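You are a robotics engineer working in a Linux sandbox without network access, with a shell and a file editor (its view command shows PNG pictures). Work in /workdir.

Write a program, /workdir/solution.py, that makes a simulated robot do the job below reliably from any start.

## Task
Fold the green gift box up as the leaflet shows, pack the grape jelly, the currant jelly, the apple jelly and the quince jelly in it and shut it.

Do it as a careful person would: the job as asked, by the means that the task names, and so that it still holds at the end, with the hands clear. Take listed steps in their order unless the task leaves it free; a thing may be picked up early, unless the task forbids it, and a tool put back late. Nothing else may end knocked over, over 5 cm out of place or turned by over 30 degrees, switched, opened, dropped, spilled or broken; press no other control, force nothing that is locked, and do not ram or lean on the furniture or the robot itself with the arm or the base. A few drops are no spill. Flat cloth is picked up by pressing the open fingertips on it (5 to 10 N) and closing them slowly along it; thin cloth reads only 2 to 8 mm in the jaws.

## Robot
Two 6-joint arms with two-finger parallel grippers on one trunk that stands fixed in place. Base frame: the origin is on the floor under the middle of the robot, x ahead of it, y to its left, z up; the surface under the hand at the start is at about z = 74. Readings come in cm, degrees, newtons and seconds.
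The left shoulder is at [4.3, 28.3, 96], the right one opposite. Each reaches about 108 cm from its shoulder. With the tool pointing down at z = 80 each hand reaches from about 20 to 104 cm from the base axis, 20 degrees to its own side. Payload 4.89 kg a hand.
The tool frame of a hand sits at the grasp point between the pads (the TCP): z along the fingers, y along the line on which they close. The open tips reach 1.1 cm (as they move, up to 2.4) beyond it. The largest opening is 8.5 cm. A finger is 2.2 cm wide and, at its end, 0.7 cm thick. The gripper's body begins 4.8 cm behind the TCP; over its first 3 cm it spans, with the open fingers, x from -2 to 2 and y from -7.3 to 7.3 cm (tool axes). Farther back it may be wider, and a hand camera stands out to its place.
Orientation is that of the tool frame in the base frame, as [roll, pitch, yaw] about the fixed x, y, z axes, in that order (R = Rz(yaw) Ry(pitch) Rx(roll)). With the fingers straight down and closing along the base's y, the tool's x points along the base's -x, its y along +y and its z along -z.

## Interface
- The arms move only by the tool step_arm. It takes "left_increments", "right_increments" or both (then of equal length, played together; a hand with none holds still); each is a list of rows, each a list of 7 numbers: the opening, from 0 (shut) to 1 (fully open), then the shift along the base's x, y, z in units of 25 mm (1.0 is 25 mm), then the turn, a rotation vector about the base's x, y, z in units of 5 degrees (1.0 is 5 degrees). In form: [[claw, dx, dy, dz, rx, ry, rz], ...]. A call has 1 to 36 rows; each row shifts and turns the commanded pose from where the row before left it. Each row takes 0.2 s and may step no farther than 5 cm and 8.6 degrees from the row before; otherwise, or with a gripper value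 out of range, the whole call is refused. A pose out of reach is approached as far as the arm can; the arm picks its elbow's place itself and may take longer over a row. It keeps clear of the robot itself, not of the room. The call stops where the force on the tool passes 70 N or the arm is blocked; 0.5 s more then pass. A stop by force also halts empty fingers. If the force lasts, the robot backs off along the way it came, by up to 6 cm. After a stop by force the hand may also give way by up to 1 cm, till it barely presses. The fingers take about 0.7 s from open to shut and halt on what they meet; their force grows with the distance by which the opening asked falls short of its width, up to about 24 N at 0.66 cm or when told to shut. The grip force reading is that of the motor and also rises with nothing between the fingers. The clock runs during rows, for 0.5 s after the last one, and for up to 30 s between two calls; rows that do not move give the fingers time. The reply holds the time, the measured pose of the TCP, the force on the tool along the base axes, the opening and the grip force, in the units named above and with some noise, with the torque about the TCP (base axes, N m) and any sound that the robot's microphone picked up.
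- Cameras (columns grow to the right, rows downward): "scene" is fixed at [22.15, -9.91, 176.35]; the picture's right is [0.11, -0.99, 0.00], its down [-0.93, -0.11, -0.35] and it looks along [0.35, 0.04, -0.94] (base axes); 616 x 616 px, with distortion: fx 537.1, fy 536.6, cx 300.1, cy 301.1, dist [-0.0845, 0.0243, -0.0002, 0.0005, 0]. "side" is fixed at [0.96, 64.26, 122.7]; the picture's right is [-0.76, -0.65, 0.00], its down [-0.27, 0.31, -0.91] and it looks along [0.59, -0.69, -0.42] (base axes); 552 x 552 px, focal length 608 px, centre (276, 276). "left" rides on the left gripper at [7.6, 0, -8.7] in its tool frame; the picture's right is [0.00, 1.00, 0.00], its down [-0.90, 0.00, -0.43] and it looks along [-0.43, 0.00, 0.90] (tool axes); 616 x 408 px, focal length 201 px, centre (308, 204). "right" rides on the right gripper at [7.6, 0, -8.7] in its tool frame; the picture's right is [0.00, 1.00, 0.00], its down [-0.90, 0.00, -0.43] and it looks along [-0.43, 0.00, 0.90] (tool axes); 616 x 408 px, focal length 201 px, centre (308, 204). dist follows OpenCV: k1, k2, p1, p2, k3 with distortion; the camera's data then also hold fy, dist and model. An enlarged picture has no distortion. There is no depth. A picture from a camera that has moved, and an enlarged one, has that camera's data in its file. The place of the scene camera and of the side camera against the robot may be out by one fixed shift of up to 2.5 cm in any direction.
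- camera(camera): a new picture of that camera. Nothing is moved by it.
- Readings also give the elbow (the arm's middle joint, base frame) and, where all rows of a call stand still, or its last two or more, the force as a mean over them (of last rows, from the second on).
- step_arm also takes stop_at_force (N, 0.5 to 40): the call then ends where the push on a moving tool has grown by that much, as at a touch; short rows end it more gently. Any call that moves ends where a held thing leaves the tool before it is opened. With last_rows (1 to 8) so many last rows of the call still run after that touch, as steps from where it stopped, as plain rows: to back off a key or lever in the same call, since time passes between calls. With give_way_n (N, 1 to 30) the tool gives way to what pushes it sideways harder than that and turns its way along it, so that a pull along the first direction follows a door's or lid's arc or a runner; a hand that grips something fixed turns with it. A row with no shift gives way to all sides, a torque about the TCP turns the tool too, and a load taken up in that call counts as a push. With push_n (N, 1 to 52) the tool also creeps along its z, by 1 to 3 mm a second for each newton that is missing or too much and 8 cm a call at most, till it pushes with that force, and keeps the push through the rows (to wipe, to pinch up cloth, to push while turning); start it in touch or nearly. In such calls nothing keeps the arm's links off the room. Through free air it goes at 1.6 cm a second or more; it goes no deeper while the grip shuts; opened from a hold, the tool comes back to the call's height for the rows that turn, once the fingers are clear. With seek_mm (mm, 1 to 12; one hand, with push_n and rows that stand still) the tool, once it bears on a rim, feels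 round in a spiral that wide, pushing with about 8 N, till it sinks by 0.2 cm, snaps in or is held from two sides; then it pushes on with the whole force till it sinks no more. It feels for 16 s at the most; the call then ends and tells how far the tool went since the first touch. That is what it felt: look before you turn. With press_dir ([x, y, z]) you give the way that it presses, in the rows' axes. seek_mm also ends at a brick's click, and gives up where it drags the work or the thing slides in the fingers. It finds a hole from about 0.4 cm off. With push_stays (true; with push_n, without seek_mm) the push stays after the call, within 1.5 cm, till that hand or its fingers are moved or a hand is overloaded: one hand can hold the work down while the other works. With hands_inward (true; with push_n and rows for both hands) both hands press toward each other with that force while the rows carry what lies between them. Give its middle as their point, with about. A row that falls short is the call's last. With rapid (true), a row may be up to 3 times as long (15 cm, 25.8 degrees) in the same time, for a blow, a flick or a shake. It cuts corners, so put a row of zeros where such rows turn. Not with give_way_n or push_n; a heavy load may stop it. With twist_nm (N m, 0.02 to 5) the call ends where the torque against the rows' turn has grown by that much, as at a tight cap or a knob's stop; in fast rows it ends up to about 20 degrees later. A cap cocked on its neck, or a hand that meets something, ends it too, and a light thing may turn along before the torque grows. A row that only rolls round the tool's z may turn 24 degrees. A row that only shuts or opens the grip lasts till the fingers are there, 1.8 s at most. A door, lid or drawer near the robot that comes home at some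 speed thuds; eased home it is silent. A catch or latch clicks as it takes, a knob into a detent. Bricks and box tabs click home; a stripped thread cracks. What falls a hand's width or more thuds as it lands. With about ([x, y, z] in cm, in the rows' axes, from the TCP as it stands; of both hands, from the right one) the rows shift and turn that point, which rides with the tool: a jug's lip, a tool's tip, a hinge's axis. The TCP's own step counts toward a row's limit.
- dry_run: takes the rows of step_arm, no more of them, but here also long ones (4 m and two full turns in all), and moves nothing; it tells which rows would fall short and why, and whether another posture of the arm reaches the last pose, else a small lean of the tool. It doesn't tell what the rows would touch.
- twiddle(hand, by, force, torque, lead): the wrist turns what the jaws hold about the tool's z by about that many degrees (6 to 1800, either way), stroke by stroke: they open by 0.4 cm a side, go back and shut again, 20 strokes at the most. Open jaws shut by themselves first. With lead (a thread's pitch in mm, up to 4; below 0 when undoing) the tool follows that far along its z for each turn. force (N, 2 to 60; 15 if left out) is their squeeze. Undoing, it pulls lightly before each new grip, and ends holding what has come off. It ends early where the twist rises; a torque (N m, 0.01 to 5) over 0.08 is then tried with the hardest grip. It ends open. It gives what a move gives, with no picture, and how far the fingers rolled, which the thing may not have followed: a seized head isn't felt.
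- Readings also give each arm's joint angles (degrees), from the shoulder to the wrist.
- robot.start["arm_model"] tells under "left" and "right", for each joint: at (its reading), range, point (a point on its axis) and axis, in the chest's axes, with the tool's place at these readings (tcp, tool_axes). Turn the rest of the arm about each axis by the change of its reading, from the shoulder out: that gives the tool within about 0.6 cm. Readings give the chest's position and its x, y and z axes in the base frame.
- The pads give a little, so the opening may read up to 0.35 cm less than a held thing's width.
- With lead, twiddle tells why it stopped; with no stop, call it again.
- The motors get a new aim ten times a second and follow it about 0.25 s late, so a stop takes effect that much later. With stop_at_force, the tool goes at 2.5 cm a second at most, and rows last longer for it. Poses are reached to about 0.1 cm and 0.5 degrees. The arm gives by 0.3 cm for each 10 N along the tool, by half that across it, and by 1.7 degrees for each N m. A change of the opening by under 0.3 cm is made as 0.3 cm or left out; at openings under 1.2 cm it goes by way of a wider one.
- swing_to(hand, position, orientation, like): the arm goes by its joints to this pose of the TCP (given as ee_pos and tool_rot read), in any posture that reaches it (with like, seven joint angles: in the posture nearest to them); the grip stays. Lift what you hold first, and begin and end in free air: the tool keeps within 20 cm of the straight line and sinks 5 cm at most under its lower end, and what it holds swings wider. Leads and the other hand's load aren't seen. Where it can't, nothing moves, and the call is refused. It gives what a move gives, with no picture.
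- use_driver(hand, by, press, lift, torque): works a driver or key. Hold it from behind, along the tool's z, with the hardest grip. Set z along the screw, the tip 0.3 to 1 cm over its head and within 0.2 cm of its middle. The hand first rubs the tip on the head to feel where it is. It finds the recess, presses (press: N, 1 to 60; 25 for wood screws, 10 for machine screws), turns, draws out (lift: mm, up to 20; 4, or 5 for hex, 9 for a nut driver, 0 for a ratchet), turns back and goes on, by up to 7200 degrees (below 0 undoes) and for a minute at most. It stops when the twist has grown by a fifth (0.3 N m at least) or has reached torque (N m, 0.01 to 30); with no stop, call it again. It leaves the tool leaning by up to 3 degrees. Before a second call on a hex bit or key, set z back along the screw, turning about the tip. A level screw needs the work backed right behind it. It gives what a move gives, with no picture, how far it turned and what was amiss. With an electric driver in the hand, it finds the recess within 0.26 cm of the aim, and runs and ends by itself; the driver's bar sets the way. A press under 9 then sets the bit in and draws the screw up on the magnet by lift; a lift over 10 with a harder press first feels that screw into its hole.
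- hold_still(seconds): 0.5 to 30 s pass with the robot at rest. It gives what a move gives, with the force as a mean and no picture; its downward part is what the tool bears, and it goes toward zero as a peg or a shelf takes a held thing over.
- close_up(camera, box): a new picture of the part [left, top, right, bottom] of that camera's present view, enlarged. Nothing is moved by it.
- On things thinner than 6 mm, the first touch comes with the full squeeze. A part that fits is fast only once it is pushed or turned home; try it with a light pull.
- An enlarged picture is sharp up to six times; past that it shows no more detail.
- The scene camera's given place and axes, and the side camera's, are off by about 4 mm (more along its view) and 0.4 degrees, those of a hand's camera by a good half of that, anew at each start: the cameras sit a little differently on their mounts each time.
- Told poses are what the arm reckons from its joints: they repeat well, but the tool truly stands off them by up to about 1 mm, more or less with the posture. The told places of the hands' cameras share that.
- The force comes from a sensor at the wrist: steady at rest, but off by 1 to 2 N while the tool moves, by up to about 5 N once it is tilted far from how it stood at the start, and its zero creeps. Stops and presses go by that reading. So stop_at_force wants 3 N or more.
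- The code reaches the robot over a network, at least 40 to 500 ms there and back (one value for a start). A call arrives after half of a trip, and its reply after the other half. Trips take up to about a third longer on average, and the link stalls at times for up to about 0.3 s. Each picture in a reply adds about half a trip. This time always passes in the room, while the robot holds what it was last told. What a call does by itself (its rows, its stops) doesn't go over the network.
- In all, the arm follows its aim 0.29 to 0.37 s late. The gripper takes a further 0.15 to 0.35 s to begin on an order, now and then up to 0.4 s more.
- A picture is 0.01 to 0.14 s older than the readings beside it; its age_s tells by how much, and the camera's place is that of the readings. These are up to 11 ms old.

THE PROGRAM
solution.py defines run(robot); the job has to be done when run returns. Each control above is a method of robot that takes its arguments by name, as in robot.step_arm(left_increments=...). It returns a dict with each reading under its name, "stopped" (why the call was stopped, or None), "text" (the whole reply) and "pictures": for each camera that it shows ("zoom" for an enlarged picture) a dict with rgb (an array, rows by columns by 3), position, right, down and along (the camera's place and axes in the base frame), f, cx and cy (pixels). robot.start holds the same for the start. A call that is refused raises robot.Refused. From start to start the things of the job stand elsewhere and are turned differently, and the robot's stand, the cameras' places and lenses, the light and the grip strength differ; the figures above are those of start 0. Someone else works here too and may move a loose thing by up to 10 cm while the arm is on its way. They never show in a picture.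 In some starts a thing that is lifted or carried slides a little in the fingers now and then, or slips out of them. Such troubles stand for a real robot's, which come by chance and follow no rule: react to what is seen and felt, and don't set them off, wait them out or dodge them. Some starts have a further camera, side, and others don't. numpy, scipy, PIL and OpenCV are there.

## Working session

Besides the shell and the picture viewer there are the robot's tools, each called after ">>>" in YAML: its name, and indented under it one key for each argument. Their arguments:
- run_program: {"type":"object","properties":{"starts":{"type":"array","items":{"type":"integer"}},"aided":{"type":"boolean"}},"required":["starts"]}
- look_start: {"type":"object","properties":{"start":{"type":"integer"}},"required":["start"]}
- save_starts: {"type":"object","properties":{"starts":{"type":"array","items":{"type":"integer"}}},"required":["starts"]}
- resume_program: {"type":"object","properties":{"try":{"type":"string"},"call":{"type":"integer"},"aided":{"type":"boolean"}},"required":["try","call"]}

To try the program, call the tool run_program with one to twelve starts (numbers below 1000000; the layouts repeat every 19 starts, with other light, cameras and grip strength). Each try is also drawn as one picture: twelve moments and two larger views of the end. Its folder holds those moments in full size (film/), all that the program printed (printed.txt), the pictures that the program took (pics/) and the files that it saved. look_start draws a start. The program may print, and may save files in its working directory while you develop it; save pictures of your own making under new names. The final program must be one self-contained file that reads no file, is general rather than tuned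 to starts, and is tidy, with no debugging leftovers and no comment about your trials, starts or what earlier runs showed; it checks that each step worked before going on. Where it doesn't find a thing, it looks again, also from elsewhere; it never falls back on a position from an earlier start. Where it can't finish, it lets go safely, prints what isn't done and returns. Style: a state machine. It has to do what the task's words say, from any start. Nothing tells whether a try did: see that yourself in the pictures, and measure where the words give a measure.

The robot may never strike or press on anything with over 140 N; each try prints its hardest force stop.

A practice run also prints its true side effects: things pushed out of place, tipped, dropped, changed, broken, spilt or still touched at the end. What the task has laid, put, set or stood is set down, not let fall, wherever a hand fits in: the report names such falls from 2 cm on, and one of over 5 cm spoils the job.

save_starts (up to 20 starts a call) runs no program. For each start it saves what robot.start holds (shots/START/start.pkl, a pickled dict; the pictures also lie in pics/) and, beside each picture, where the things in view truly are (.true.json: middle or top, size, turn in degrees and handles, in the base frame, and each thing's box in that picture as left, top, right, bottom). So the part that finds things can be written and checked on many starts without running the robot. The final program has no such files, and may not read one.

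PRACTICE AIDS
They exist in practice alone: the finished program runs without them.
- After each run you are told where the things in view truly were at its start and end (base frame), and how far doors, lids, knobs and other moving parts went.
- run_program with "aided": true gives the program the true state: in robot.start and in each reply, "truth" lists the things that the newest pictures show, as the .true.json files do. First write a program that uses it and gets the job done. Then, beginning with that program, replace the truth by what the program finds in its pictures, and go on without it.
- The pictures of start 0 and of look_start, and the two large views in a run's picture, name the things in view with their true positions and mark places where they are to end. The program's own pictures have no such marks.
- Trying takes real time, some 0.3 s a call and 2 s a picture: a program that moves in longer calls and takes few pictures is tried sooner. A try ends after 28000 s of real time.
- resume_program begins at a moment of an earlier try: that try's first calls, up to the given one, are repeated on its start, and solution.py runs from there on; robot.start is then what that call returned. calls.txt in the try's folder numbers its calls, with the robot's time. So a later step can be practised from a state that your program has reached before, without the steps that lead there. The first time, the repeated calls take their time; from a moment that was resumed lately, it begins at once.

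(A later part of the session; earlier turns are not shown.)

>>> run_program:
  starts: [57,65,82,85,86,88,93,94,99]
  aided: true

```text
start 57: the program ran to its end; ended at 18 s after 12 calls; force stops 0; side effects: none; picture: runs/043_start57/film.png
truly, at the start (base frame, cm): green gift box middle [54.8, 1.7, 74.1], turned 154.0 degrees; grape jelly middle [50.4, 34.8, 76.0], turned 120.0 degrees; green gift box inside top [54.8, 1.5, 74.3], turned 154.0 degrees; currant jelly middle [63.9, -32.9, 76.0], turned -128.0 degrees; apple jelly middle [69.8, 30.4, 76.0], turned 148.0 degrees; quince jelly middle [53.1, -34.9, 76.0], turned 53.0 degrees; green gift box left lid wing middle [55.3, -20.5, 74.1], turned to 0.0 degrees (shut 90.0, open 0.0); green gift box left back ear middle [60.6, -12.1, 74.1], turned to 0.0 degrees (shut 90.0, open 0.0); yellow round brick middle [54.6, -50.6, 75.2], turned -86.0 degrees; red two-by-four building plate middle [61.3, -51.9, 74.5], turned -90.0 degrees; green gift box lid flap middle [42.4, -23.8, 74.1], turned to 0.0 degrees (shut 90.0, open 0.0); green gift box lid middle [46.3, -15.8, 74.1], turned to -0.0 degrees (shut 90.0, open 0.0); black two-by-four brick middle [48.3, -52.1, 75.2], turned 93.0 degrees; black round brick middle [54.5, -57.1, 75.2], turned 87.0 degrees; green gift box back wall middle [50.5, -7.3, 74.1], turned to -0.0 degrees (shut 90.0, open 0.0); green gift box left side middle [64.9, -3.2, 74.1], turned to -0.0 degrees (shut 90.0, open 0.0)
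truly, at the end (base frame, cm): green gift box middle [54.8, 1.7, 74.2], turned 154.0 degrees; grape jelly middle [50.4, 34.8, 76.0], turned 120.0 degrees; green gift box inside top [54.8, 1.5, 74.3], turned 154.0 degrees; currant jelly middle [63.9, -32.9, 76.0], turned -128.0 degrees; apple jelly middle [69.8, 30.4, 76.0], turned 148.0 degrees; quince jelly middle [53.1, -34.9, 76.0], turned 53.0 degrees; green gift box inner wall middle [61.7, 15.8, 74.1], turned to 0.0 degrees (shut 90.0, open 0.0); green gift box wall top middle [60.5, 13.3, 74.1], turned to 0.0 degrees (shut 90.0, open 0.0); green gift box lid middle [46.3, -15.8, 74.1], turned to -0.0 degrees (shut 90.0, open 0.0); green gift box front wall middle [59.2, 10.7, 74.1], turned to -0.0 degrees (shut 90.0, open 0.0); green gift box back wall middle [50.5, -7.3, 74.2], turned to -0.0 degrees (shut 90.0, open 0.0); green gift box left lid wing middle [55.3, -20.5, 74.1], turned to 0.0 degrees (shut 90.0, open 0.0); green gift box right lid wing middle [37.1, -11.6, 74.1], turned to -0.0 degrees (shut 90.0, open 0.0); green gift box left front ear middle [69.3, 5.8, 74.2], turned to -0.0 degrees (shut 90.0, open 0.0); green gift box lid flap middle [42.4, -23.8, 74.1], turned to 0.0 degrees (shut 90.0, open 0.0); green gift box left back ear middle [60.6, -12.1, 74.2], turned to 0.0 degrees (shut 90.0, open 0.0)
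truly, parts that move: green gift box left lid wing turns from 90 (shut) to 0 (open) degrees: 0 at the start, 0 to 0 on the way, 0 at the end; green gift box left back ear turns from 90 (shut) to 0 (open) degrees: 0 at the start, 0 to 0 on the way, 0 at the end; green gift box lid flap turns from 90 (shut) to 0 (open) degrees: 0 at the start, 0 to 0 on the way, 0 at the end; green gift box lid turns from 90 (shut) to 0 (open) degrees: -0 at the start, -0 to -0 on the way, -0 at the end; green gift box back wall turns from 90 (shut) to 0 (open) degrees: -0 at the start, -0 to -0 on the way, -0 at the end; green gift box left side turns from 90 (shut) to 0 (open) degrees: -0 at the start, -0 to -0 on the way, 0 at the end; green gift box inner wall turns from 90 (shut) to 0 (open) degrees: -0 at the start, -0 to -0 on the way, 0 at the end; green gift box wall top turns from 90 (shut) to 0 (open) degrees: -0 at the start, -0 to -0 on the way, 0 at the end
ERR

start 65: the program ran to its end; ended at 21 s after 12 calls; force stops 0; side effects: none; picture: runs/043_start65/film.png
truly, at the start (base frame, cm): green gift box middle [68.6, 10.6, 74.1], turned 157.0 degrees; grape jelly middle [69.8, 33.9, 76.0], turned 170.0 degrees; green gift box inside top [68.5, 10.4, 74.3], turned 157.0 degrees; currant jelly middle [69.2, -35.4, 76.0], turned 105.0 degrees; apple jelly middle [87.3, 27.2, 76.0], turned -77.0 degrees; quince jelly middle [76.3, -31.2, 76.0], turned 119.0 degrees; green gift box right front ear middle [62.1, 24.1, 74.1], turned to -0.0 degrees (shut 90.0, open 0.0); green gift box right side middle [58.2, 14.9, 74.1], turned to -0.0 degrees (shut 90.0, open 0.0); green gift box lid flap middle [57.5, -15.6, 74.1], turned to 0.0 degrees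 (shut 90.0, open 0.0); green gift box left lid wing middle [70.3, -11.5, 74.1], turned to 0.0 degrees (shut 90.0, open 0.0); green gift box front wall middle [72.4, 19.8, 74.1], turned to -0.0 degrees (shut 90.0, open 0.0); green gift box right back ear middle [54.4, 5.8, 74.1], turned to 0.0 degrees (shut 90.0, open 0.0); green gift box wall top middle [73.6, 22.4, 74.1], turned to -0.0 degrees (shut 90.0, open 0.0); yellow round brick middle [64.6, -50.6, 75.2], turned -86.0 degrees; green gift box inner wall middle [74.7, 25.1, 74.1], turned to -0.0 degrees (shut 90.0, open 0.0); red two-by-four building plate middle [71.3, -51.9, 74.5], turned -90.0 degrees
truly, at the end (base frame, cm): green gift box middle [68.6, 10.6, 74.2], turned 157.0 degrees; grape jelly middle [69.8, 33.9, 76.0], turned 170.0 degrees; green gift box inside top [68.5, 10.4, 74.3], turned 157.0 degrees; currant jelly middle [69.2, -35.4, 76.0], turned 105.0 degrees; apple jelly middle [87.3, 27.2, 76.0], turned -77.0 degrees; quince jelly middle [76.3, -31.2, 76.0], turned 119.0 degrees; green gift box inner wall middle [74.7, 25.1, 74.1], turned to 0.0 degrees (shut 90.0, open 0.0); green gift box wall top middle [73.6, 22.4, 74.1], turned to 0.0 degrees (shut 90.0, open 0.0); green gift box lid middle [61.0, -7.3, 74.1], turned to -0.0 degrees (shut 90.0, open 0.0); green gift box back wall middle [64.7, 1.4, 74.2], turned to -0.0 degrees (shut 90.0, open 0.0); green gift box front wall middle [72.4, 19.8, 74.1], turned to -0.0 degrees (shut 90.0, open 0.0); green gift box right lid wing middle [51.6, -3.7, 74.1], turned to 0.0 degrees (shut 90.0, open 0.0); green gift box left lid wing middle [70.3, -11.5, 74.1], turned to 0.0 degrees (shut 90.0, open 0.0); green gift box right back ear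 middle [54.4, 5.8, 74.2], turned to 0.0 degrees (shut 90.0, open 0.0); green gift box lid flap middle [57.5, -15.6, 74.1], turned to 0.0 degrees (shut 90.0, open 0.0); green gift box left back ear middle [75.0, -2.9, 74.2], turned to 0.0 degrees (shut 90.0, open 0.0)
truly, parts that move: green gift box right front ear turns from 90 (shut) to 0 (open) degrees: -0 at the start, -0 to -0 on the way, -0 at the end; green gift box right side turns from 90 (shut) to 0 (open) degrees: -0 at the start, -0 to -0 on the way, 0 at the end; green gift box lid flap turns from 90 (shut) to 0 (open) degrees: 0 at the start, 0 to 0 on the way, 0 at the end; green gift box left lid wing turns from 90 (shut) to 0 (open) degrees: 0 at the start, 0 to 0 on the way, 0 at the end; green gift box front wall turns from 90 (shut) to 0 (open) degrees: -0 at the start, -0 to -0 on the way, -0 at the end; green gift box right back ear turns from 90 (shut) to 0 (open) degrees: 0 at the start, 0 to 0 on the way, 0 at the end; green gift box wall top turns from 90 (shut) to 0 (open) degrees: -0 at the start, -0 to -0 on the way, 0 at the end; green gift box inner wall turns from 90 (shut) to 0 (open) degrees: -0 at the start, -0 to -0 on the way, 0 at the end
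ERR

start 82: the program ran to its end; ended at 19 s after 12 calls; force stops 0; side effects: none; picture: runs/043_start82/film.png
truly, at the start (base frame, cm): green gift box middle [63.9, 1.7, 74.1], turned -169.0 degrees; grape jelly middle [59.6, 31.8, 76.0], turned 16.0 degrees; green gift box inside top [63.9, 1.6, 74.3], turned -169.0 degrees; currant jelly middle [54.8, -32.3, 76.0], turned -116.0 degrees; apple jelly middle [82.8, 32.2, 76.0], turned 86.0 degrees; quince jelly middle [77.7, -35.2, 76.0], turned 25.0 degrees; green gift box lid flap middle [69.0, -26.2, 74.1], turned to 0.0 degrees (shut 90.0, open 0.0); green gift box right lid wing middle [57.5, -19.5, 74.1], turned to 0.0 degrees (shut 90.0, open 0.0); yellow round brick middle [59.6, -50.6, 75.2], turned -86.0 degrees; green gift box lid middle [67.4, -17.4, 74.1], turned to 0.0 degrees (shut 90.0, open 0.0); red two-by-four building plate middle [66.3, -51.9, 74.5], turned -90.0 degrees; green gift box inner wall middle [61.0, 17.2, 74.1], turned to -0.0 degrees (shut 90.0, open 0.0); black two-by-four brick middle [53.3, -52.1, 75.2], turned 93.0 degrees; green gift box wall top middle [61.5, 14.4, 74.1], turned to -0.0 degrees (shut 90.0, open 0.0); green gift box left front ear middle [73.0, 13.6, 74.1], turned to -0.0 degrees (shut 90.0, open 0.0); green gift box left lid wing middle [77.4, -15.8, 74.1], turned to 0.0 degrees (shut 90.0, open 0.0)
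truly, at the end (base frame, cm): green gift box middle [63.9, 1.7, 74.2], turned -169.0 degrees; grape jelly middle [59.6, 31.8, 76.0], turned 16.0 degrees; green gift box inside top [63.9, 1.6, 74.3], turned -169.0 degrees; currant jelly middle [54.8, -32.3, 76.0], turned -116.0 degrees; apple jelly middle [82.8, 32.2, 76.0], turned 86.0 degrees; quince jelly middle [77.7, -35.2, 76.0], turned 25.0 degrees; green gift box inner wall middle [61.0, 17.2, 74.2], turned to -0.0 degrees (shut 90.0, open 0.0); green gift box wall top middle [61.5, 14.4, 74.2], turned to -0.0 degrees (shut 90.0, open 0.0); green gift box lid middle [67.4, -17.4, 74.1], turned to -0.0 degrees (shut 90.0, open 0.0); green gift box back wall middle [65.7, -8.1, 74.2], turned to 0.0 degrees (shut 90.0, open 0.0); green gift box front wall middle [62.0, 11.6, 74.2], turned to 0.0 degrees (shut 90.0, open 0.0); green gift box left lid wing middle [77.4, -15.8, 74.1], turned to 0.0 degrees (shut 90.0, open 0.0); green gift box right lid wing middle [57.5, -19.5, 74.1], turned to 0.0 degrees (shut 90.0, open 0.0); green gift box lid flap middle [69.0, -26.2, 74.1], turned to 0.0 degrees (shut 90.0, open 0.0); green gift box left back ear middle [76.7, -6.0, 74.2], turned to 0.0 degrees (shut 90.0, open 0.0); green gift box left front ear middle [73.0, 13.6, 74.2], turned to 0.0 degrees (shut 90.0, open 0.0)
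truly, parts that move: green gift box lid flap turns from 90 (shut) to 0 (open) degrees: 0 at the start, 0 to 0 on the way, 0 at the end; green gift box right lid wing turns from 90 (shut) to 0 (open) degrees: 0 at the start, 0 to 0 on the way, 0 at the end; green gift box lid turns from 90 (shut) to 0 (open) degrees: 0 at the start, 0 to 0 on the way, -0 at the end; green gift box inner wall turns from 90 (shut) to 0 (open) degrees: -0 at the start, -0 to -0 on the way, -0 at the end; green gift box wall top turns from 90 (shut) to 0 (open) degrees: -0 at the start, -0 to -0 on the way, -0 at the end; green gift box left front ear turns from 90 (shut) to 0 (open) degrees: -0 at the start, -0 to -0 on the way, 0 at the end; green gift box left lid wing turns from 90 (shut) to 0 (open) degrees: 0 at the start, 0 to 0 on the way, 0 at the end; green gift box front wall turns from 90 (shut) to 0 (open) degrees: -0 at the start, -0 to -0 on the way, 0 at the end
ERR

start 85: the program ran to its end; ended at 20 s after 12 calls; force stops 0; side effects: none; picture: runs/043_start85/film.png
truly, at the start (base frame, cm): green gift box middle [74.7, -4.5, 74.1], turned -177.0 degrees; grape jelly middle [65.4, 17.2, 76.0], turned 47.0 degrees; green gift box inside top [74.7, -4.7, 74.3], turned -177.0 degrees; currant jelly middle [86.7, -45.0, 76.0], turned -155.0 degrees; apple jelly middle [78.8, 20.2, 76.0], turned 85.0 degrees; quince jelly middle [82.5, -37.7, 76.0], turned 5.0 degrees; green gift box inner wall middle [74.0, 11.2, 74.1], turned to -0.0 degrees (shut 90.0, open 0.0); green gift box right front ear middle [63.1, 5.0, 74.1], turned to -0.0 degrees (shut 90.0, open 0.0); green gift box wall top middle [74.2, 8.4, 74.1], turned to -0.0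 degrees (shut 90.0, open 0.0); green gift box front wall middle [74.3, 5.5, 74.1], turned to -0.0 degrees (shut 90.0, open 0.0); yellow round brick middle [64.6, -60.6, 75.2], turned -86.0 degrees; black two-by-four brick middle [58.3, -62.1, 75.2], turned 93.0 degrees; green gift box lid flap middle [76.0, -32.9, 74.1], turned to 0.0 degrees (shut 90.0, open 0.0); red two-by-four building plate middle [71.3, -61.9, 74.5], turned -90.0 degrees; green gift box right side middle [63.5, -5.0, 74.1], turned to -0.0 degrees (shut 90.0, open 0.0); green gift box left front ear middle [85.5, 6.0, 74.1], turned to -0.0 degrees (shut 90.0, open 0.0)
truly, at the end (base frame, cm): green gift box middle [74.7, -4.5, 74.2], turned -177.0 degrees; grape jelly middle [65.4, 17.2, 76.0], turned 47.0 degrees; green gift box inside top [74.7, -4.7, 74.3], turned -177.0 degrees; currant jelly middle [86.7, -45.0, 76.0], turned -155.0 degrees; apple jelly middle [78.8, 20.2, 76.0], turned 85.0 degrees; quince jelly middle [82.5, -37.7, 76.0], turned 5.0 degrees; green gift box inner wall middle [74.0, 11.2, 74.1], turned to -0.0 degrees (shut 90.0, open 0.0); green gift box wall top middle [74.2, 8.4, 74.1], turned to -0.0 degrees (shut 90.0, open 0.0); green gift box lid middle [75.6, -23.9, 74.1], turned to -0.0 degrees (shut 90.0, open 0.0); green gift box front wall middle [74.3, 5.5, 74.1], turned to 0.0 degrees (shut 90.0, open 0.0); green gift box back wall middle [75.2, -14.5, 74.2], turned to 0.0 degrees (shut 90.0, open 0.0); green gift box left lid wing middle [85.8, -23.8, 74.1], turned to 0.0 degrees (shut 90.0, open 0.0); green gift box right lid wing middle [65.5, -24.7, 74.1], turned to 0.0 degrees (shut 90.0, open 0.0); green gift box lid flap middle [76.0, -32.9, 74.1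], turned to 0.0 degrees (shut 90.0, open 0.0); green gift box left front ear middle [85.5, 6.0, 74.2], turned to -0.0 degrees (shut 90.0, open 0.0); green gift box left back ear middle [86.4, -13.9, 74.2], turned to 0.0 degrees (shut 90.0, open 0.0)
truly, parts that move: green gift box inner wall turns from 90 (shut) to 0 (open) degrees: -0 at the start, -0 to -0 on the way, -0 at the end; green gift box right front ear turns from 90 (shut) to 0 (open) degrees: -0 at the start, -0 to -0 on the way, 0 at the end; green gift box wall top turns from 90 (shut) to 0 (open) degrees: -0 at the start, -0 to -0 on the way, -0 at the end; green gift box front wall turns from 90 (shut) to 0 (open) degrees: -0 at the start, -0 to -0 on the way, 0 at the end; green gift box lid flap turns from 90 (shut) to 0 (open) degrees: 0 at the start, 0 to 0 on the way, 0 at the end; green gift box right side turns from 90 (shut) to 0 (open) degrees: -0 at the start, -0 to -0 on the way, 0 at the end; green gift box left front ear turns from 90 (shut) to 0 (open) degrees: -0 at the start, -0 to -0 on the way, -0 at the end; green gift box right lid wing turns from 90 (shut) to 0 (open) degrees: 0 at the start, 0 to 0 on the way, 0 at the end
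ERR

start 86: the program ran to its end; ended at 23 s after 12 calls; force stops 0; side effects: none; picture: runs/043_start86/film.png
truly, at the start (base frame, cm): green gift box middle [68.7, 1.5, 74.1], turned 148.0 degrees; grape jelly middle [58.2, 20.0, 76.0], turned 27.0 degrees; green gift box inside top [68.6, 1.4, 74.3], turned 148.0 degrees; currant jelly middle [58.3, -40.7, 76.0], turned 47.0 degrees; apple jelly middle [74.7, 27.9, 76.0], turned -176.0 degrees; quince jelly middle [92.4, -27.8, 76.0], turned 124.0 degrees; green gift box lid flap middle [53.5, -22.5, 74.1], turned to 0.0 degrees (shut 90.0, open 0.0); green gift box left lid wing middle [66.7, -20.6, 74.1], turned to 0.0 degrees (shut 90.0, open 0.0); green gift box lid middle [58.3, -14.9, 74.1], turned to -0.0 degrees (shut 90.0, open 0.0); green gift box right front ear middle [64.6, 16.0, 74.1], turned to -0.0 degrees (shut 90.0, open 0.0); yellow round brick middle [64.6, -50.6, 75.2], turned -86.0 degrees; black two-by-four brick middle [58.3, -52.1, 75.2], turned 93.0 degrees; green gift box right side middle [59.3, 7.5, 74.1], turned to 0.0 degrees (shut 90.0, open 0.0); green gift box right lid wing middle [49.6, -9.7, 74.1], turned to 0.0 degrees (shut 90.0, open 0.0); green gift box left back ear middle [72.9, -12.9, 74.1], turned to 0.0 degrees (shut 90.0, open 0.0); red two-by-four building plate middle [71.3, -51.9, 74.5], turned -90.0 degrees
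truly, at the end (base frame, cm): green gift box middle [68.7, 1.5, 74.2], turned 148.0 degrees; grape jelly middle [58.2, 20.0, 76.0], turned 27.0 degrees; green gift box inside top [68.6, 1.4, 74.3], turned 148.0 degrees; currant jelly middle [58.3, -40.7, 76.0], turned 47.0 degrees; apple jelly middle [74.7, 27.9, 76.0], turned -176.0 degrees; quince jelly middle [92.4, -27.8, 76.0], turned 124.0 degrees; green gift box inner wall middle [77.2, 14.8, 74.1], turned to 0.0 degrees (shut 90.0, open 0.0); green gift box lid middle [58.3, -14.9, 74.1], turned to -0.0 degrees (shut 90.0, open 0.0); green gift box wall top middle [75.6, 12.4, 74.1], turned to 0.0 degrees (shut 90.0, open 0.0); green gift box back wall middle [63.4, -6.9, 74.2], turned to 0.0 degrees (shut 90.0, open 0.0); green gift box front wall middle [74.1, 10.0, 74.1], turned to -0.0 degrees (shut 90.0, open 0.0); green gift box right lid wing middle [49.6, -9.7, 74.1], turned to -0.0 degrees (shut 90.0, open 0.0); green gift box left lid wing middle [66.7, -20.6, 74.1], turned to 0.0 degrees (shut 90.0, open 0.0); green gift box lid flap middle [53.5, -22.5, 74.1], turned to 0.0 degrees (shut 90.0, open 0.0); green gift box right front ear middle [64.6, 16.0, 74.1], turned to -0.0 degrees (shut 90.0, open 0.0); green gift box right back ear middle [54.0, -0.8, 74.2], turned to 0.0 degrees (shut 90.0, open 0.0)
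truly, parts that move: green gift box lid flap turns from 90 (shut) to 0 (open) degrees: 0 at the start, 0 to 0 on the way, 0 at the end; green gift box left lid wing turns from 90 (shut) to 0 (open) degrees: 0 at the start, 0 to 0 on the way, 0 at the end; green gift box lid turns from 90 (shut) to 0 (open) degrees: -0 at the start, -0 to -0 on the way, -0 at the end; green gift box right front ear turns from 90 (shut) to 0 (open) degrees: -0 at the start, -0 to -0 on the way, -0 at the end; green gift box right side turns from 90 (shut) to 0 (open) degrees: 0 at the start, 0 to 0 on the way, 0 at the end; green gift box right lid wing turns from 90 (shut) to 0 (open) degrees: 0 at the start, 0 to 0 on the way, -0 at the end; green gift box left back ear turns from 90 (shut) to 0 (open) degrees: 0 at the start, 0 to 0 on the way, 0 at the end; green gift box back wall turns from 90 (shut) to 0 (open) degrees: -0 at the start, -0 to -0 on the way, 0 at the end
ERR

start 88: the program ran to its end; ended at 23 s after 12 calls; force stops 0; side effects: none; picture: runs/043_start88/film.png
truly, at the start (base frame, cm): green gift box middle [74.2, -6.1, 74.1], turned 8.0 degrees; grape jelly middle [81.2, 25.9, 76.0], turned -105.0 degrees; green gift box inside top [74.2, -6.0, 74.3], turned 8.0 degrees; currant jelly middle [68.2, -37.3, 76.0], turned -137.0 degrees; apple jelly middle [88.8, 22.6, 76.0], turned -45.0 degrees; quince jelly middle [87.4, -46.5, 76.0], turned -60.0 degrees; green gift box lid flap middle [70.2, 22.0, 74.1], turned to 0.0 degrees (shut 90.0, open 0.0); green gift box lid middle [71.5, 13.1, 74.1], turned to 0.0 degrees (shut 90.0, open 0.0); green gift box left lid wing middle [61.4, 12.0, 74.1], turned to 0.0 degrees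 (shut 90.0, open 0.0); green gift box right lid wing middle [81.5, 14.8, 74.1], turned to 0.0 degrees (shut 90.0, open 0.0); yellow round brick middle [74.5, -55.7, 75.2], turned -86.0 degrees; black two-by-four brick middle [68.3, -57.2, 75.2], turned 93.0 degrees; green gift box back wall middle [72.8, 3.8, 74.1], turned to -0.0 degrees (shut 90.0, open 0.0); green gift box left back ear middle [61.7, 2.1, 74.1], turned to 0.0 degrees (shut 90.0, open 0.0); green gift box inner wall middle [76.4, -21.7, 74.1], turned to -0.0 degrees (shut 90.0, open 0.0); red two-by-four building plate middle [81.3, -57.0, 74.5], turned -90.0 degrees
truly, at the end (base frame, cm): green gift box middle [74.2, -6.1, 74.2], turned 8.0 degrees; grape jelly middle [81.2, 25.9, 76.0], turned -105.0 degrees; green gift box inside top [74.2, -6.0, 74.3], turned 8.0 degrees; currant jelly middle [68.2, -37.3, 76.0], turned -137.0 degrees; apple jelly middle [88.8, 22.6, 76.0], turned -45.0 degrees; quince jelly middle [87.4, -46.5, 76.0], turned -60.0 degrees; green gift box inner wall middle [76.4, -21.7, 74.2], turned to -0.0 degrees (shut 90.0, open 0.0); green gift box lid middle [71.5, 13.1, 74.2], turned to -0.0 degrees (shut 90.0, open 0.0); green gift box wall top middle [76.0, -18.9, 74.2], turned to -0.0 degrees (shut 90.0, open 0.0); green gift box front wall middle [75.6, -16.0, 74.2], turned to 0.0 degrees (shut 90.0, open 0.0); green gift box back wall middle [72.8, 3.8, 74.2], turned to 0.0 degrees (shut 90.0, open 0.0); green gift box left lid wing middle [61.4, 12.0, 74.2], turned to -0.0 degrees (shut 90.0, open 0.0); green gift box right lid wing middle [81.5, 14.8, 74.2], turned to 0.0 degrees (shut 90.0, open 0.0); green gift box lid flap middle [70.2, 22.0, 74.1], turned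 to 0.0 degrees (shut 90.0, open 0.0); green gift box left front ear middle [64.5, -17.6, 74.2], turned to 0.0 degrees (shut 90.0, open 0.0); green gift box right front ear middle [86.7, -14.5, 74.2], turned to 0.0 degrees (shut 90.0, open 0.0)
truly, parts that move: green gift box lid flap turns from 90 (shut) to 0 (open) degrees: 0 at the start, 0 to 0 on the way, 0 at the end; green gift box lid turns from 90 (shut) to 0 (open) degrees: 0 at the start, 0 to 0 on the way, -0 at the end; green gift box left lid wing turns from 90 (shut) to 0 (open) degrees: 0 at the start, 0 to 0 on the way, -0 at the end; green gift box right lid wing turns from 90 (shut) to 0 (open) degrees: 0 at the start, 0 to 0 on the way, 0 at the end; green gift box back wall turns from 90 (shut) to 0 (open) degrees: -0 at the start, -0 to -0 on the way, 0 at the end; green gift box left back ear turns from 90 (shut) to 0 (open) degrees: 0 at the start, 0 to 0 on the way, 0 at the end; green gift box inner wall turns from 90 (shut) to 0 (open) degrees: -0 at the start, -0 to -0 on the way, -0 at the end; green gift box left front ear turns from 90 (shut) to 0 (open) degrees: -0 at the start, -0 to -0 on the way, 0 at the end
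ERR

start 93: the program ran to its end; ended at 18 s after 12 calls; force stops 0; side effects: none; picture: runs/043_start93/film.png
truly, at the start (base frame, cm): green gift box middle [65.4, -2.4, 74.1], turned 35.0 degrees; grape jelly middle [56.8, 30.1, 76.0], turned 155.0 degrees; green gift box inside top [65.3, -2.3, 74.3], turned 35.0 degrees; currant jelly middle [86.1, -38.5, 76.0], turned -12.0 degrees; apple jelly middle [76.1, 29.6, 76.0], turned 178.0 degrees; quince jelly middle [66.0, -38.2, 76.0], turned 179.0 degrees; green gift box left front ear middle [61.9, -17.1, 74.1], turned to -0.0 degrees (shut 90.0, open 0.0); green gift box inner wall middle [74.4, -15.3, 74.1], turned to -0.0 degrees (shut 90.0, open 0.0); green gift box wall top middle [72.8, -13.0, 74.1], turned to -0.0 degrees (shut 90.0, open 0.0); green gift box right lid wing middle [62.4, 19.5, 74.1], turned to 0.0 degrees (shut 90.0, open 0.0); green gift box front wall middle [71.1, -10.6, 74.1], turned to -0.0 degrees (shut 90.0, open 0.0); green gift box left side middle [56.2, -8.9, 74.1], turned to 0.0 degrees (shut 90.0, open 0.0); green gift box right back ear middle [68.9, 12.1, 74.1], turned to 0.0 degrees (shut 90.0, open 0.0); green gift box lid flap middle [49.1, 20.8, 74.1], turned to 0.0 degrees (shut 90.0, open 0.0); green gift box right front ear middle [80.3, -4.2, 74.1], turned to -0.0 degrees (shut 90.0, open 0.0); leaflet middle [95.0, -10.8, 87.3], turned -93.0 degrees
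truly, at the end (base frame, cm): green gift box middle [65.4, -2.4, 74.2], turned 35.0 degrees; grape jelly middle [56.8, 30.1, 76.0], turned 155.0 degrees; green gift box inside top [65.3, -2.3, 74.3], turned 35.0 degrees; currant jelly middle [86.1, -38.5, 76.0], turned -12.0 degrees; apple jelly middle [76.1, 29.6, 76.0], turned 178.0 degrees; quince jelly middle [66.0, -38.2, 76.0], turned 179.0 degrees; green gift box inner wall middle [74.4, -15.3, 74.1], turned to 0.0 degrees (shut 90.0, open 0.0); green gift box lid middle [54.3, 13.5, 74.1], turned to -0.0 degrees (shut 90.0, open 0.0); green gift box wall top middle [72.8, -13.0, 74.1], turned to 0.0 degrees (shut 90.0, open 0.0); green gift box back wall middle [59.7, 5.7, 74.2], turned to -0.0 degrees (shut 90.0, open 0.0); green gift box front wall middle [71.1, -10.6, 74.1], turned to -0.0 degrees (shut 90.0, open 0.0); green gift box left lid wing middle [45.8, 7.9, 74.1], turned to 0.0 degrees (shut 90.0, open 0.0); green gift box right lid wing middle [62.4, 19.5, 74.1], turned to 0.0 degrees (shut 90.0, open 0.0); green gift box lid flap middle [49.1, 20.8, 74.1], turned to 0.0 degrees (shut 90.0, open 0.0); green gift box left back ear middle [50.5, -0.7, 74.2], turned to 0.0 degrees (shut 90.0, open 0.0); green gift box right front ear middle [80.3, -4.2, 74.1], turned to -0.0 degrees (shut 90.0, open 0.0)
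truly, parts that move: green gift box left front ear turns from 90 (shut) to 0 (open) degrees: -0 at the start, -0 to -0 on the way, -0 at the end; green gift box inner wall turns from 90 (shut) to 0 (open) degrees: -0 at the start, -0 to -0 on the way, 0 at the end; green gift box wall top turns from 90 (shut) to 0 (open) degrees: -0 at the start, -0 to -0 on the way, 0 at the end; green gift box right lid wing turns from 90 (shut) to 0 (open) degrees: 0 at the start, 0 to 0 on the way, 0 at the end; green gift box front wall turns from 90 (shut) to 0 (open) degrees: -0 at the start, -0 to -0 on the way, -0 at the end; green gift box left side turns from 90 (shut) to 0 (open) degrees: 0 at the start, 0 to 0 on the way, 0 at the end; green gift box right back ear turns from 90 (shut) to 0 (open) degrees: 0 at the start, 0 to 0 on the way, 0 at the end; green gift box lid flap turns from 90 (shut) to 0 (open) degrees: 0 at the start, 0 to 0 on the way, 0 at the end
ERR

start 94: the program ran to its end; ended at 18 s after 12 calls; force stops 0; side effects: none; picture: runs/043_start94/film.png
truly, at the start (base frame, cm): green gift box middle [72.9, -10.2, 74.1], turned 48.0 degrees; grape jelly middle [57.2, 24.2, 76.0], turned 24.0 degrees; green gift box inside top [72.8, -10.1, 74.3], turned 48.0 degrees; currant jelly middle [58.4, -41.7, 76.0], turned 116.0 degrees; apple jelly middle [75.4, 17.8, 76.0], turned -57.0 degrees; quince jelly middle [88.2, -51.5, 76.0], turned -115.0 degrees; green gift box lid flap middle [51.9, 8.9, 74.1], turned to 0.0 degrees (shut 90.0, open 0.0); green gift box right lid wing middle [65.1, 10.6, 74.1], turned to 0.0 degrees (shut 90.0, open 0.0); green gift box lid middle [58.5, 2.8, 74.1], turned to -0.0 degrees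 (shut 90.0, open 0.0); green gift box left lid wing middle [51.5, -4.5, 74.1], turned to 0.0 degrees (shut 90.0, open 0.0); green gift box back wall middle [65.5, -3.5, 74.1], turned to -0.0 degrees (shut 90.0, open 0.0); green gift box right back ear middle [73.1, 4.8, 74.1], turned to 0.0 degrees (shut 90.0, open 0.0); green gift box left back ear middle [58.0, -11.8, 74.1], turned to 0.0 degrees (shut 90.0, open 0.0); green gift box left side middle [65.4, -18.5, 74.1], turned to 0.0 degrees (shut 90.0, open 0.0); black two-by-four brick middle [58.3, -62.1, 75.2], turned 93.0 degrees; green gift box left front ear middle [72.8, -25.2, 74.1], turned to -0.0 degrees (shut 90.0, open 0.0)
truly, at the end (base frame, cm): green gift box middle [72.9, -10.2, 74.2], turned 48.0 degrees; grape jelly middle [57.2, 24.2, 76.0], turned 24.0 degrees; green gift box inside top [72.8, -10.1, 74.3], turned 48.0 degrees; currant jelly middle [58.4, -41.7, 76.0], turned 116.0 degrees; apple jelly middle [75.4, 17.8, 76.0], turned -57.0 degrees; quince jelly middle [88.2, -51.5, 76.0], turned -115.0 degrees; green gift box inner wall middle [84.5, -20.8, 74.1], turned to -0.0 degrees (shut 90.0, open 0.0); green gift box wall top middle [82.4, -18.9, 74.1], turned to -0.0 degrees (shut 90.0, open 0.0); green gift box lid middle [58.5, 2.8, 74.1], turned to 0.0 degrees (shut 90.0, open 0.0); green gift box back wall middle [65.5, -3.5, 74.2], turned to -0.0 degrees (shut 90.0, open 0.0); green gift box front wall middle [80.3, -16.9, 74.1], turned to 0.0 degrees (shut 90.0, open 0.0); green gift box right lid wing middle [65.1, 10.6, 74.1], turned to 0.0 degrees (shut 90.0, open 0.0); green gift box left lid wing middle [51.5, -4.5, 74.1], turned to 0.0 degrees (shut 90.0, open 0.0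); green gift box right front ear middle [87.8, -8.6, 74.2], turned to -0.0 degrees (shut 90.0, open 0.0); green gift box right back ear middle [73.1, 4.8, 74.2], turned to 0.0 degrees (shut 90.0, open 0.0); green gift box lid flap middle [51.9, 8.9, 74.1], turned to 0.0 degrees (shut 90.0, open 0.0)
truly, parts that move: green gift box lid flap turns from 90 (shut) to 0 (open) degrees: 0 at the start, 0 to 0 on the way, 0 at the end; green gift box right lid wing turns from 90 (shut) to 0 (open) degrees: 0 at the start, 0 to 0 on the way, 0 at the end; green gift box lid turns from 90 (shut) to 0 (open) degrees: -0 at the start, -0 to -0 on the way, 0 at the end; green gift box left lid wing turns from 90 (shut) to 0 (open) degrees: 0 at the start, 0 to 0 on the way, 0 at the end; green gift box back wall turns from 90 (shut) to 0 (open) degrees: -0 at the start, -0 to -0 on the way, -0 at the end; green gift box right back ear turns from 90 (shut) to 0 (open) degrees: 0 at the start, 0 to 0 on the way, 0 at the end; green gift box left back ear turns from 90 (shut) to 0 (open) degrees: 0 at the start, 0 to 0 on the way, 0 at the end; green gift box left side turns from 90 (shut) to 0 (open) degrees: 0 at the start, 0 to 0 on the way, 0 at the end
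ERR

start 99: the program ran to its end; ended at 17 s after 12 calls; force stops 0; side effects: none; picture: runs/043_start99/film.png
truly, at the start (base frame, cm): green gift box middle [69.5, -13.5, 74.1], turned -11.0 degrees; grape jelly middle [61.7, 17.0, 76.0], turned 111.0 degrees; green gift box inside top [69.5, -13.3, 74.3], turned -11.0 degrees; currant jelly middle [76.5, -46.6, 76.0], turned -105.0 degrees; apple jelly middle [79.6, 21.9, 76.0], turned -89.0 degrees; quince jelly middle [84.6, -35.2, 76.0], turned 51.0 degrees; green gift box left lid wing middle [63.2, 7.8, 74.1], turned to 0.0 degrees (shut 90.0, open 0.0); green gift box left back ear middle [60.4, -1.6, 74.1], turned to 0.0 degrees (shut 90.0, open 0.0); green gift box lid middle [73.1, 5.6, 74.1], turned to 0.0 degrees (shut 90.0, open 0.0); green gift box back wall middle [71.4, -3.7, 74.1], turned to -0.0 degrees (shut 90.0, open 0.0); green gift box lid flap middle [74.8, 14.4, 74.1], turned to 0.0 degrees (shut 90.0, open 0.0); green gift box left side middle [58.5, -11.4, 74.1], turned to -0.0 degrees (shut 90.0, open 0.0); green gift box inner wall middle [66.6, -28.9, 74.1], turned to -0.0 degrees (shut 90.0, open 0.0); green gift box left front ear middle [56.6, -21.2, 74.1], turned to -0.0 degrees (shut 90.0, open 0.0); green gift box wall top middle [67.1, -26.1, 74.1], turned to -0.0 degrees (shut 90.0, open 0.0); black two-by-four brick middle [58.3, -57.1, 75.2], turned 93.0 degrees
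truly, at the end (base frame, cm): green gift box middle [69.5, -13.5, 74.2], turned -11.0 degrees; grape jelly middle [61.7, 17.0, 76.0], turned 111.0 degrees; green gift box inside top [69.5, -13.3, 74.3], turned -11.0 degrees; currant jelly middle [76.5, -46.6, 76.0], turned -105.0 degrees; apple jelly middle [79.6, 21.9, 76.0], turned -89.0 degrees; quince jelly middle [84.6, -35.2, 76.0], turned 51.0 degrees; green gift box inner wall middle [66.6, -28.9, 74.2], turned to -0.0 degrees (shut 90.0, open 0.0); green gift box wall top middle [67.1, -26.1, 74.2], turned to -0.0 degrees (shut 90.0, open 0.0); green gift box lid middle [73.1, 5.6, 74.1], turned to 0.0 degrees (shut 90.0, open 0.0); green gift box front wall middle [67.6, -23.3, 74.2], turned to 0.0 degrees (shut 90.0, open 0.0); green gift box back wall middle [71.4, -3.7, 74.1], turned to -0.0 degrees (shut 90.0, open 0.0); green gift box left lid wing middle [63.2, 7.8, 74.1], turned to 0.0 degrees (shut 90.0, open 0.0); green gift box right lid wing middle [83.1, 4.0, 74.1], turned to 0.0 degrees (shut 90.0, open 0.0); green gift box lid flap middle [74.8, 14.4, 74.1], turned to 0.0 degrees (shut 90.0, open 0.0); green gift box left front ear middle [56.6, -21.2, 74.2], turned to 0.0 degrees (shut 90.0, open 0.0); green gift box right front ear middle [78.6, -25.4, 74.2], turned to 0.0 degrees (shut 90.0, open 0.0)
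truly, parts that move: green gift box left lid wing turns from 90 (shut) to 0 (open) degrees: 0 at the start, 0 to 0 on the way, 0 at the end; green gift box left back ear turns from 90 (shut) to 0 (open) degrees: 0 at the start, 0 to 0 on the way, 0 at the end; green gift box lid turns from 90 (shut) to 0 (open) degrees: 0 at the start, 0 to 0 on the way, 0 at the end; green gift box back wall turns from 90 (shut) to 0 (open) degrees: -0 at the start, -0 to -0 on the way, -0 at the end; green gift box lid flap turns from 90 (shut) to 0 (open) degrees: 0 at the start, 0 to 0 on the way, 0 at the end; green gift box left side turns from 90 (shut) to 0 (open) degrees: -0 at the start, -0 to -0 on the way, 0 at the end; green gift box inner wall turns from 90 (shut) to 0 (open) degrees: -0 at the start, -0 to -0 on the way, -0 at the end; green gift box left front ear turns from 90 (shut) to 0 (open) degrees: -0 at the start, -0 to -0 on the way, 0 at the end
ERR
```

```bash
cd /workdir; tail -30 runs/043_start57/log.txt; grep -n "silhouette\|\.mask(" dev/src/*.py
```

```text
== find the blank call 0 t=0.0 real 0
  obs0 c6 (55.1,1.6,-116) q0.98 e(0.27,-0.13,-0.4)
  obs1 c12 (55.0,1.5,-116) q0.97 e(0.25,-0.20,-0.2)

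         ~~~~~~^^
  File "solution.py", line 1733, in work
    self.state = self.states[self.state]() or order[order.index(self.state) + 1]
                 ~~~~~~~~~~~~~~~~~~~~~~~^^
  File "solution.py", line 1956, in g
    return f()
  File "solution.py", line 1979, in survey
    super().survey(); s.record(survey=True)
    ~~~~~~~~~~~~~~^^
  File "solution.py", line 1801, in survey
    self.table = Table(views, self.box, list(self.jars.values()))
                 ~~~~~^^^^^^^^^^^^^^^^^^^^^^^^^^^^^^^^^^^^^^^^^^^
  File "solution.py", line 736, in __init__
    seen = (view.sample(self._open_part(view, rgb, box, jars), pixels) > 0.99) & (depth > 3)
                        ~~~~~~~~~~~~~~~^^^^^^^^^^^^^^^^^^^^^^
  File "solution.py", line 759, in _open_part
    hidden = view.silhouette(*view.outlines(box.corners()))
TypeError: View.silhouette() takes 2 positional arguments but 3 were given

end call 12 t=17.8 real 22
dev/src/40_vision.py:51:    def silhouette(self, corners):
dev/src/40_vision.py:52:        return self.mask(np.split(corners, SLAB_ENDS[:-1]))
dev/src/40_vision.py:56:        return self.mask([slab for slab in np.split(corners, SLAB_ENDS[:-1])
dev/src/40_vision.py:73:        """Points along the part of the box's silhouette that lies within the picture."""
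dev/src/40_vision.py:86:        outer = self.across(self.silhouette(corners), edges, (2, 4)).max(1) < 0.3
dev/src/40_vision.py:95:        """Pairs points of the silhouette with the green's edge within `reach` pixels of them."""
dev/src/40_vision.py:110:        """How many points of the silhouette the picture bears out, and how many it speaks against."""
dev/src/40_vision.py:168:    """The shift (up to `distance`) and the turn that lay the box's silhouette best on the green."""
dev/src/40_vision.py:194:    """The evidence summed over the box's silhouettes."""
dev/src/40_vision.py:196:    return sum(float(view.evidence[view.silhouette(corners) > 0].sum()) for view in views)
dev/src/40_vision.py:200:    """The share of the box's silhouette that the views bear out; low, too, if they show little of it."""
dev/src/50_table.py:46:        hidden = view.silhouette(*view.outlines(box.corners()))
```

```bash
cd /workdir; wc -l dev/src/*.py
```

```text
   45 dev/src/10_head.py
  134 dev/src/20_arms.py
  118 dev/src/30_box.py
  227 dev/src/40_vision.py
   76 dev/src/45_jars.py
  101 dev/src/47_fallen.py
   87 dev/src/50_table.py
   60 dev/src/55_plan.py
  207 dev/src/60_bench.py
  303 dev/src/70_folds.py
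  312 dev/src/80_pack.py
  202 dev/src/90_job.py
 1872 total
```

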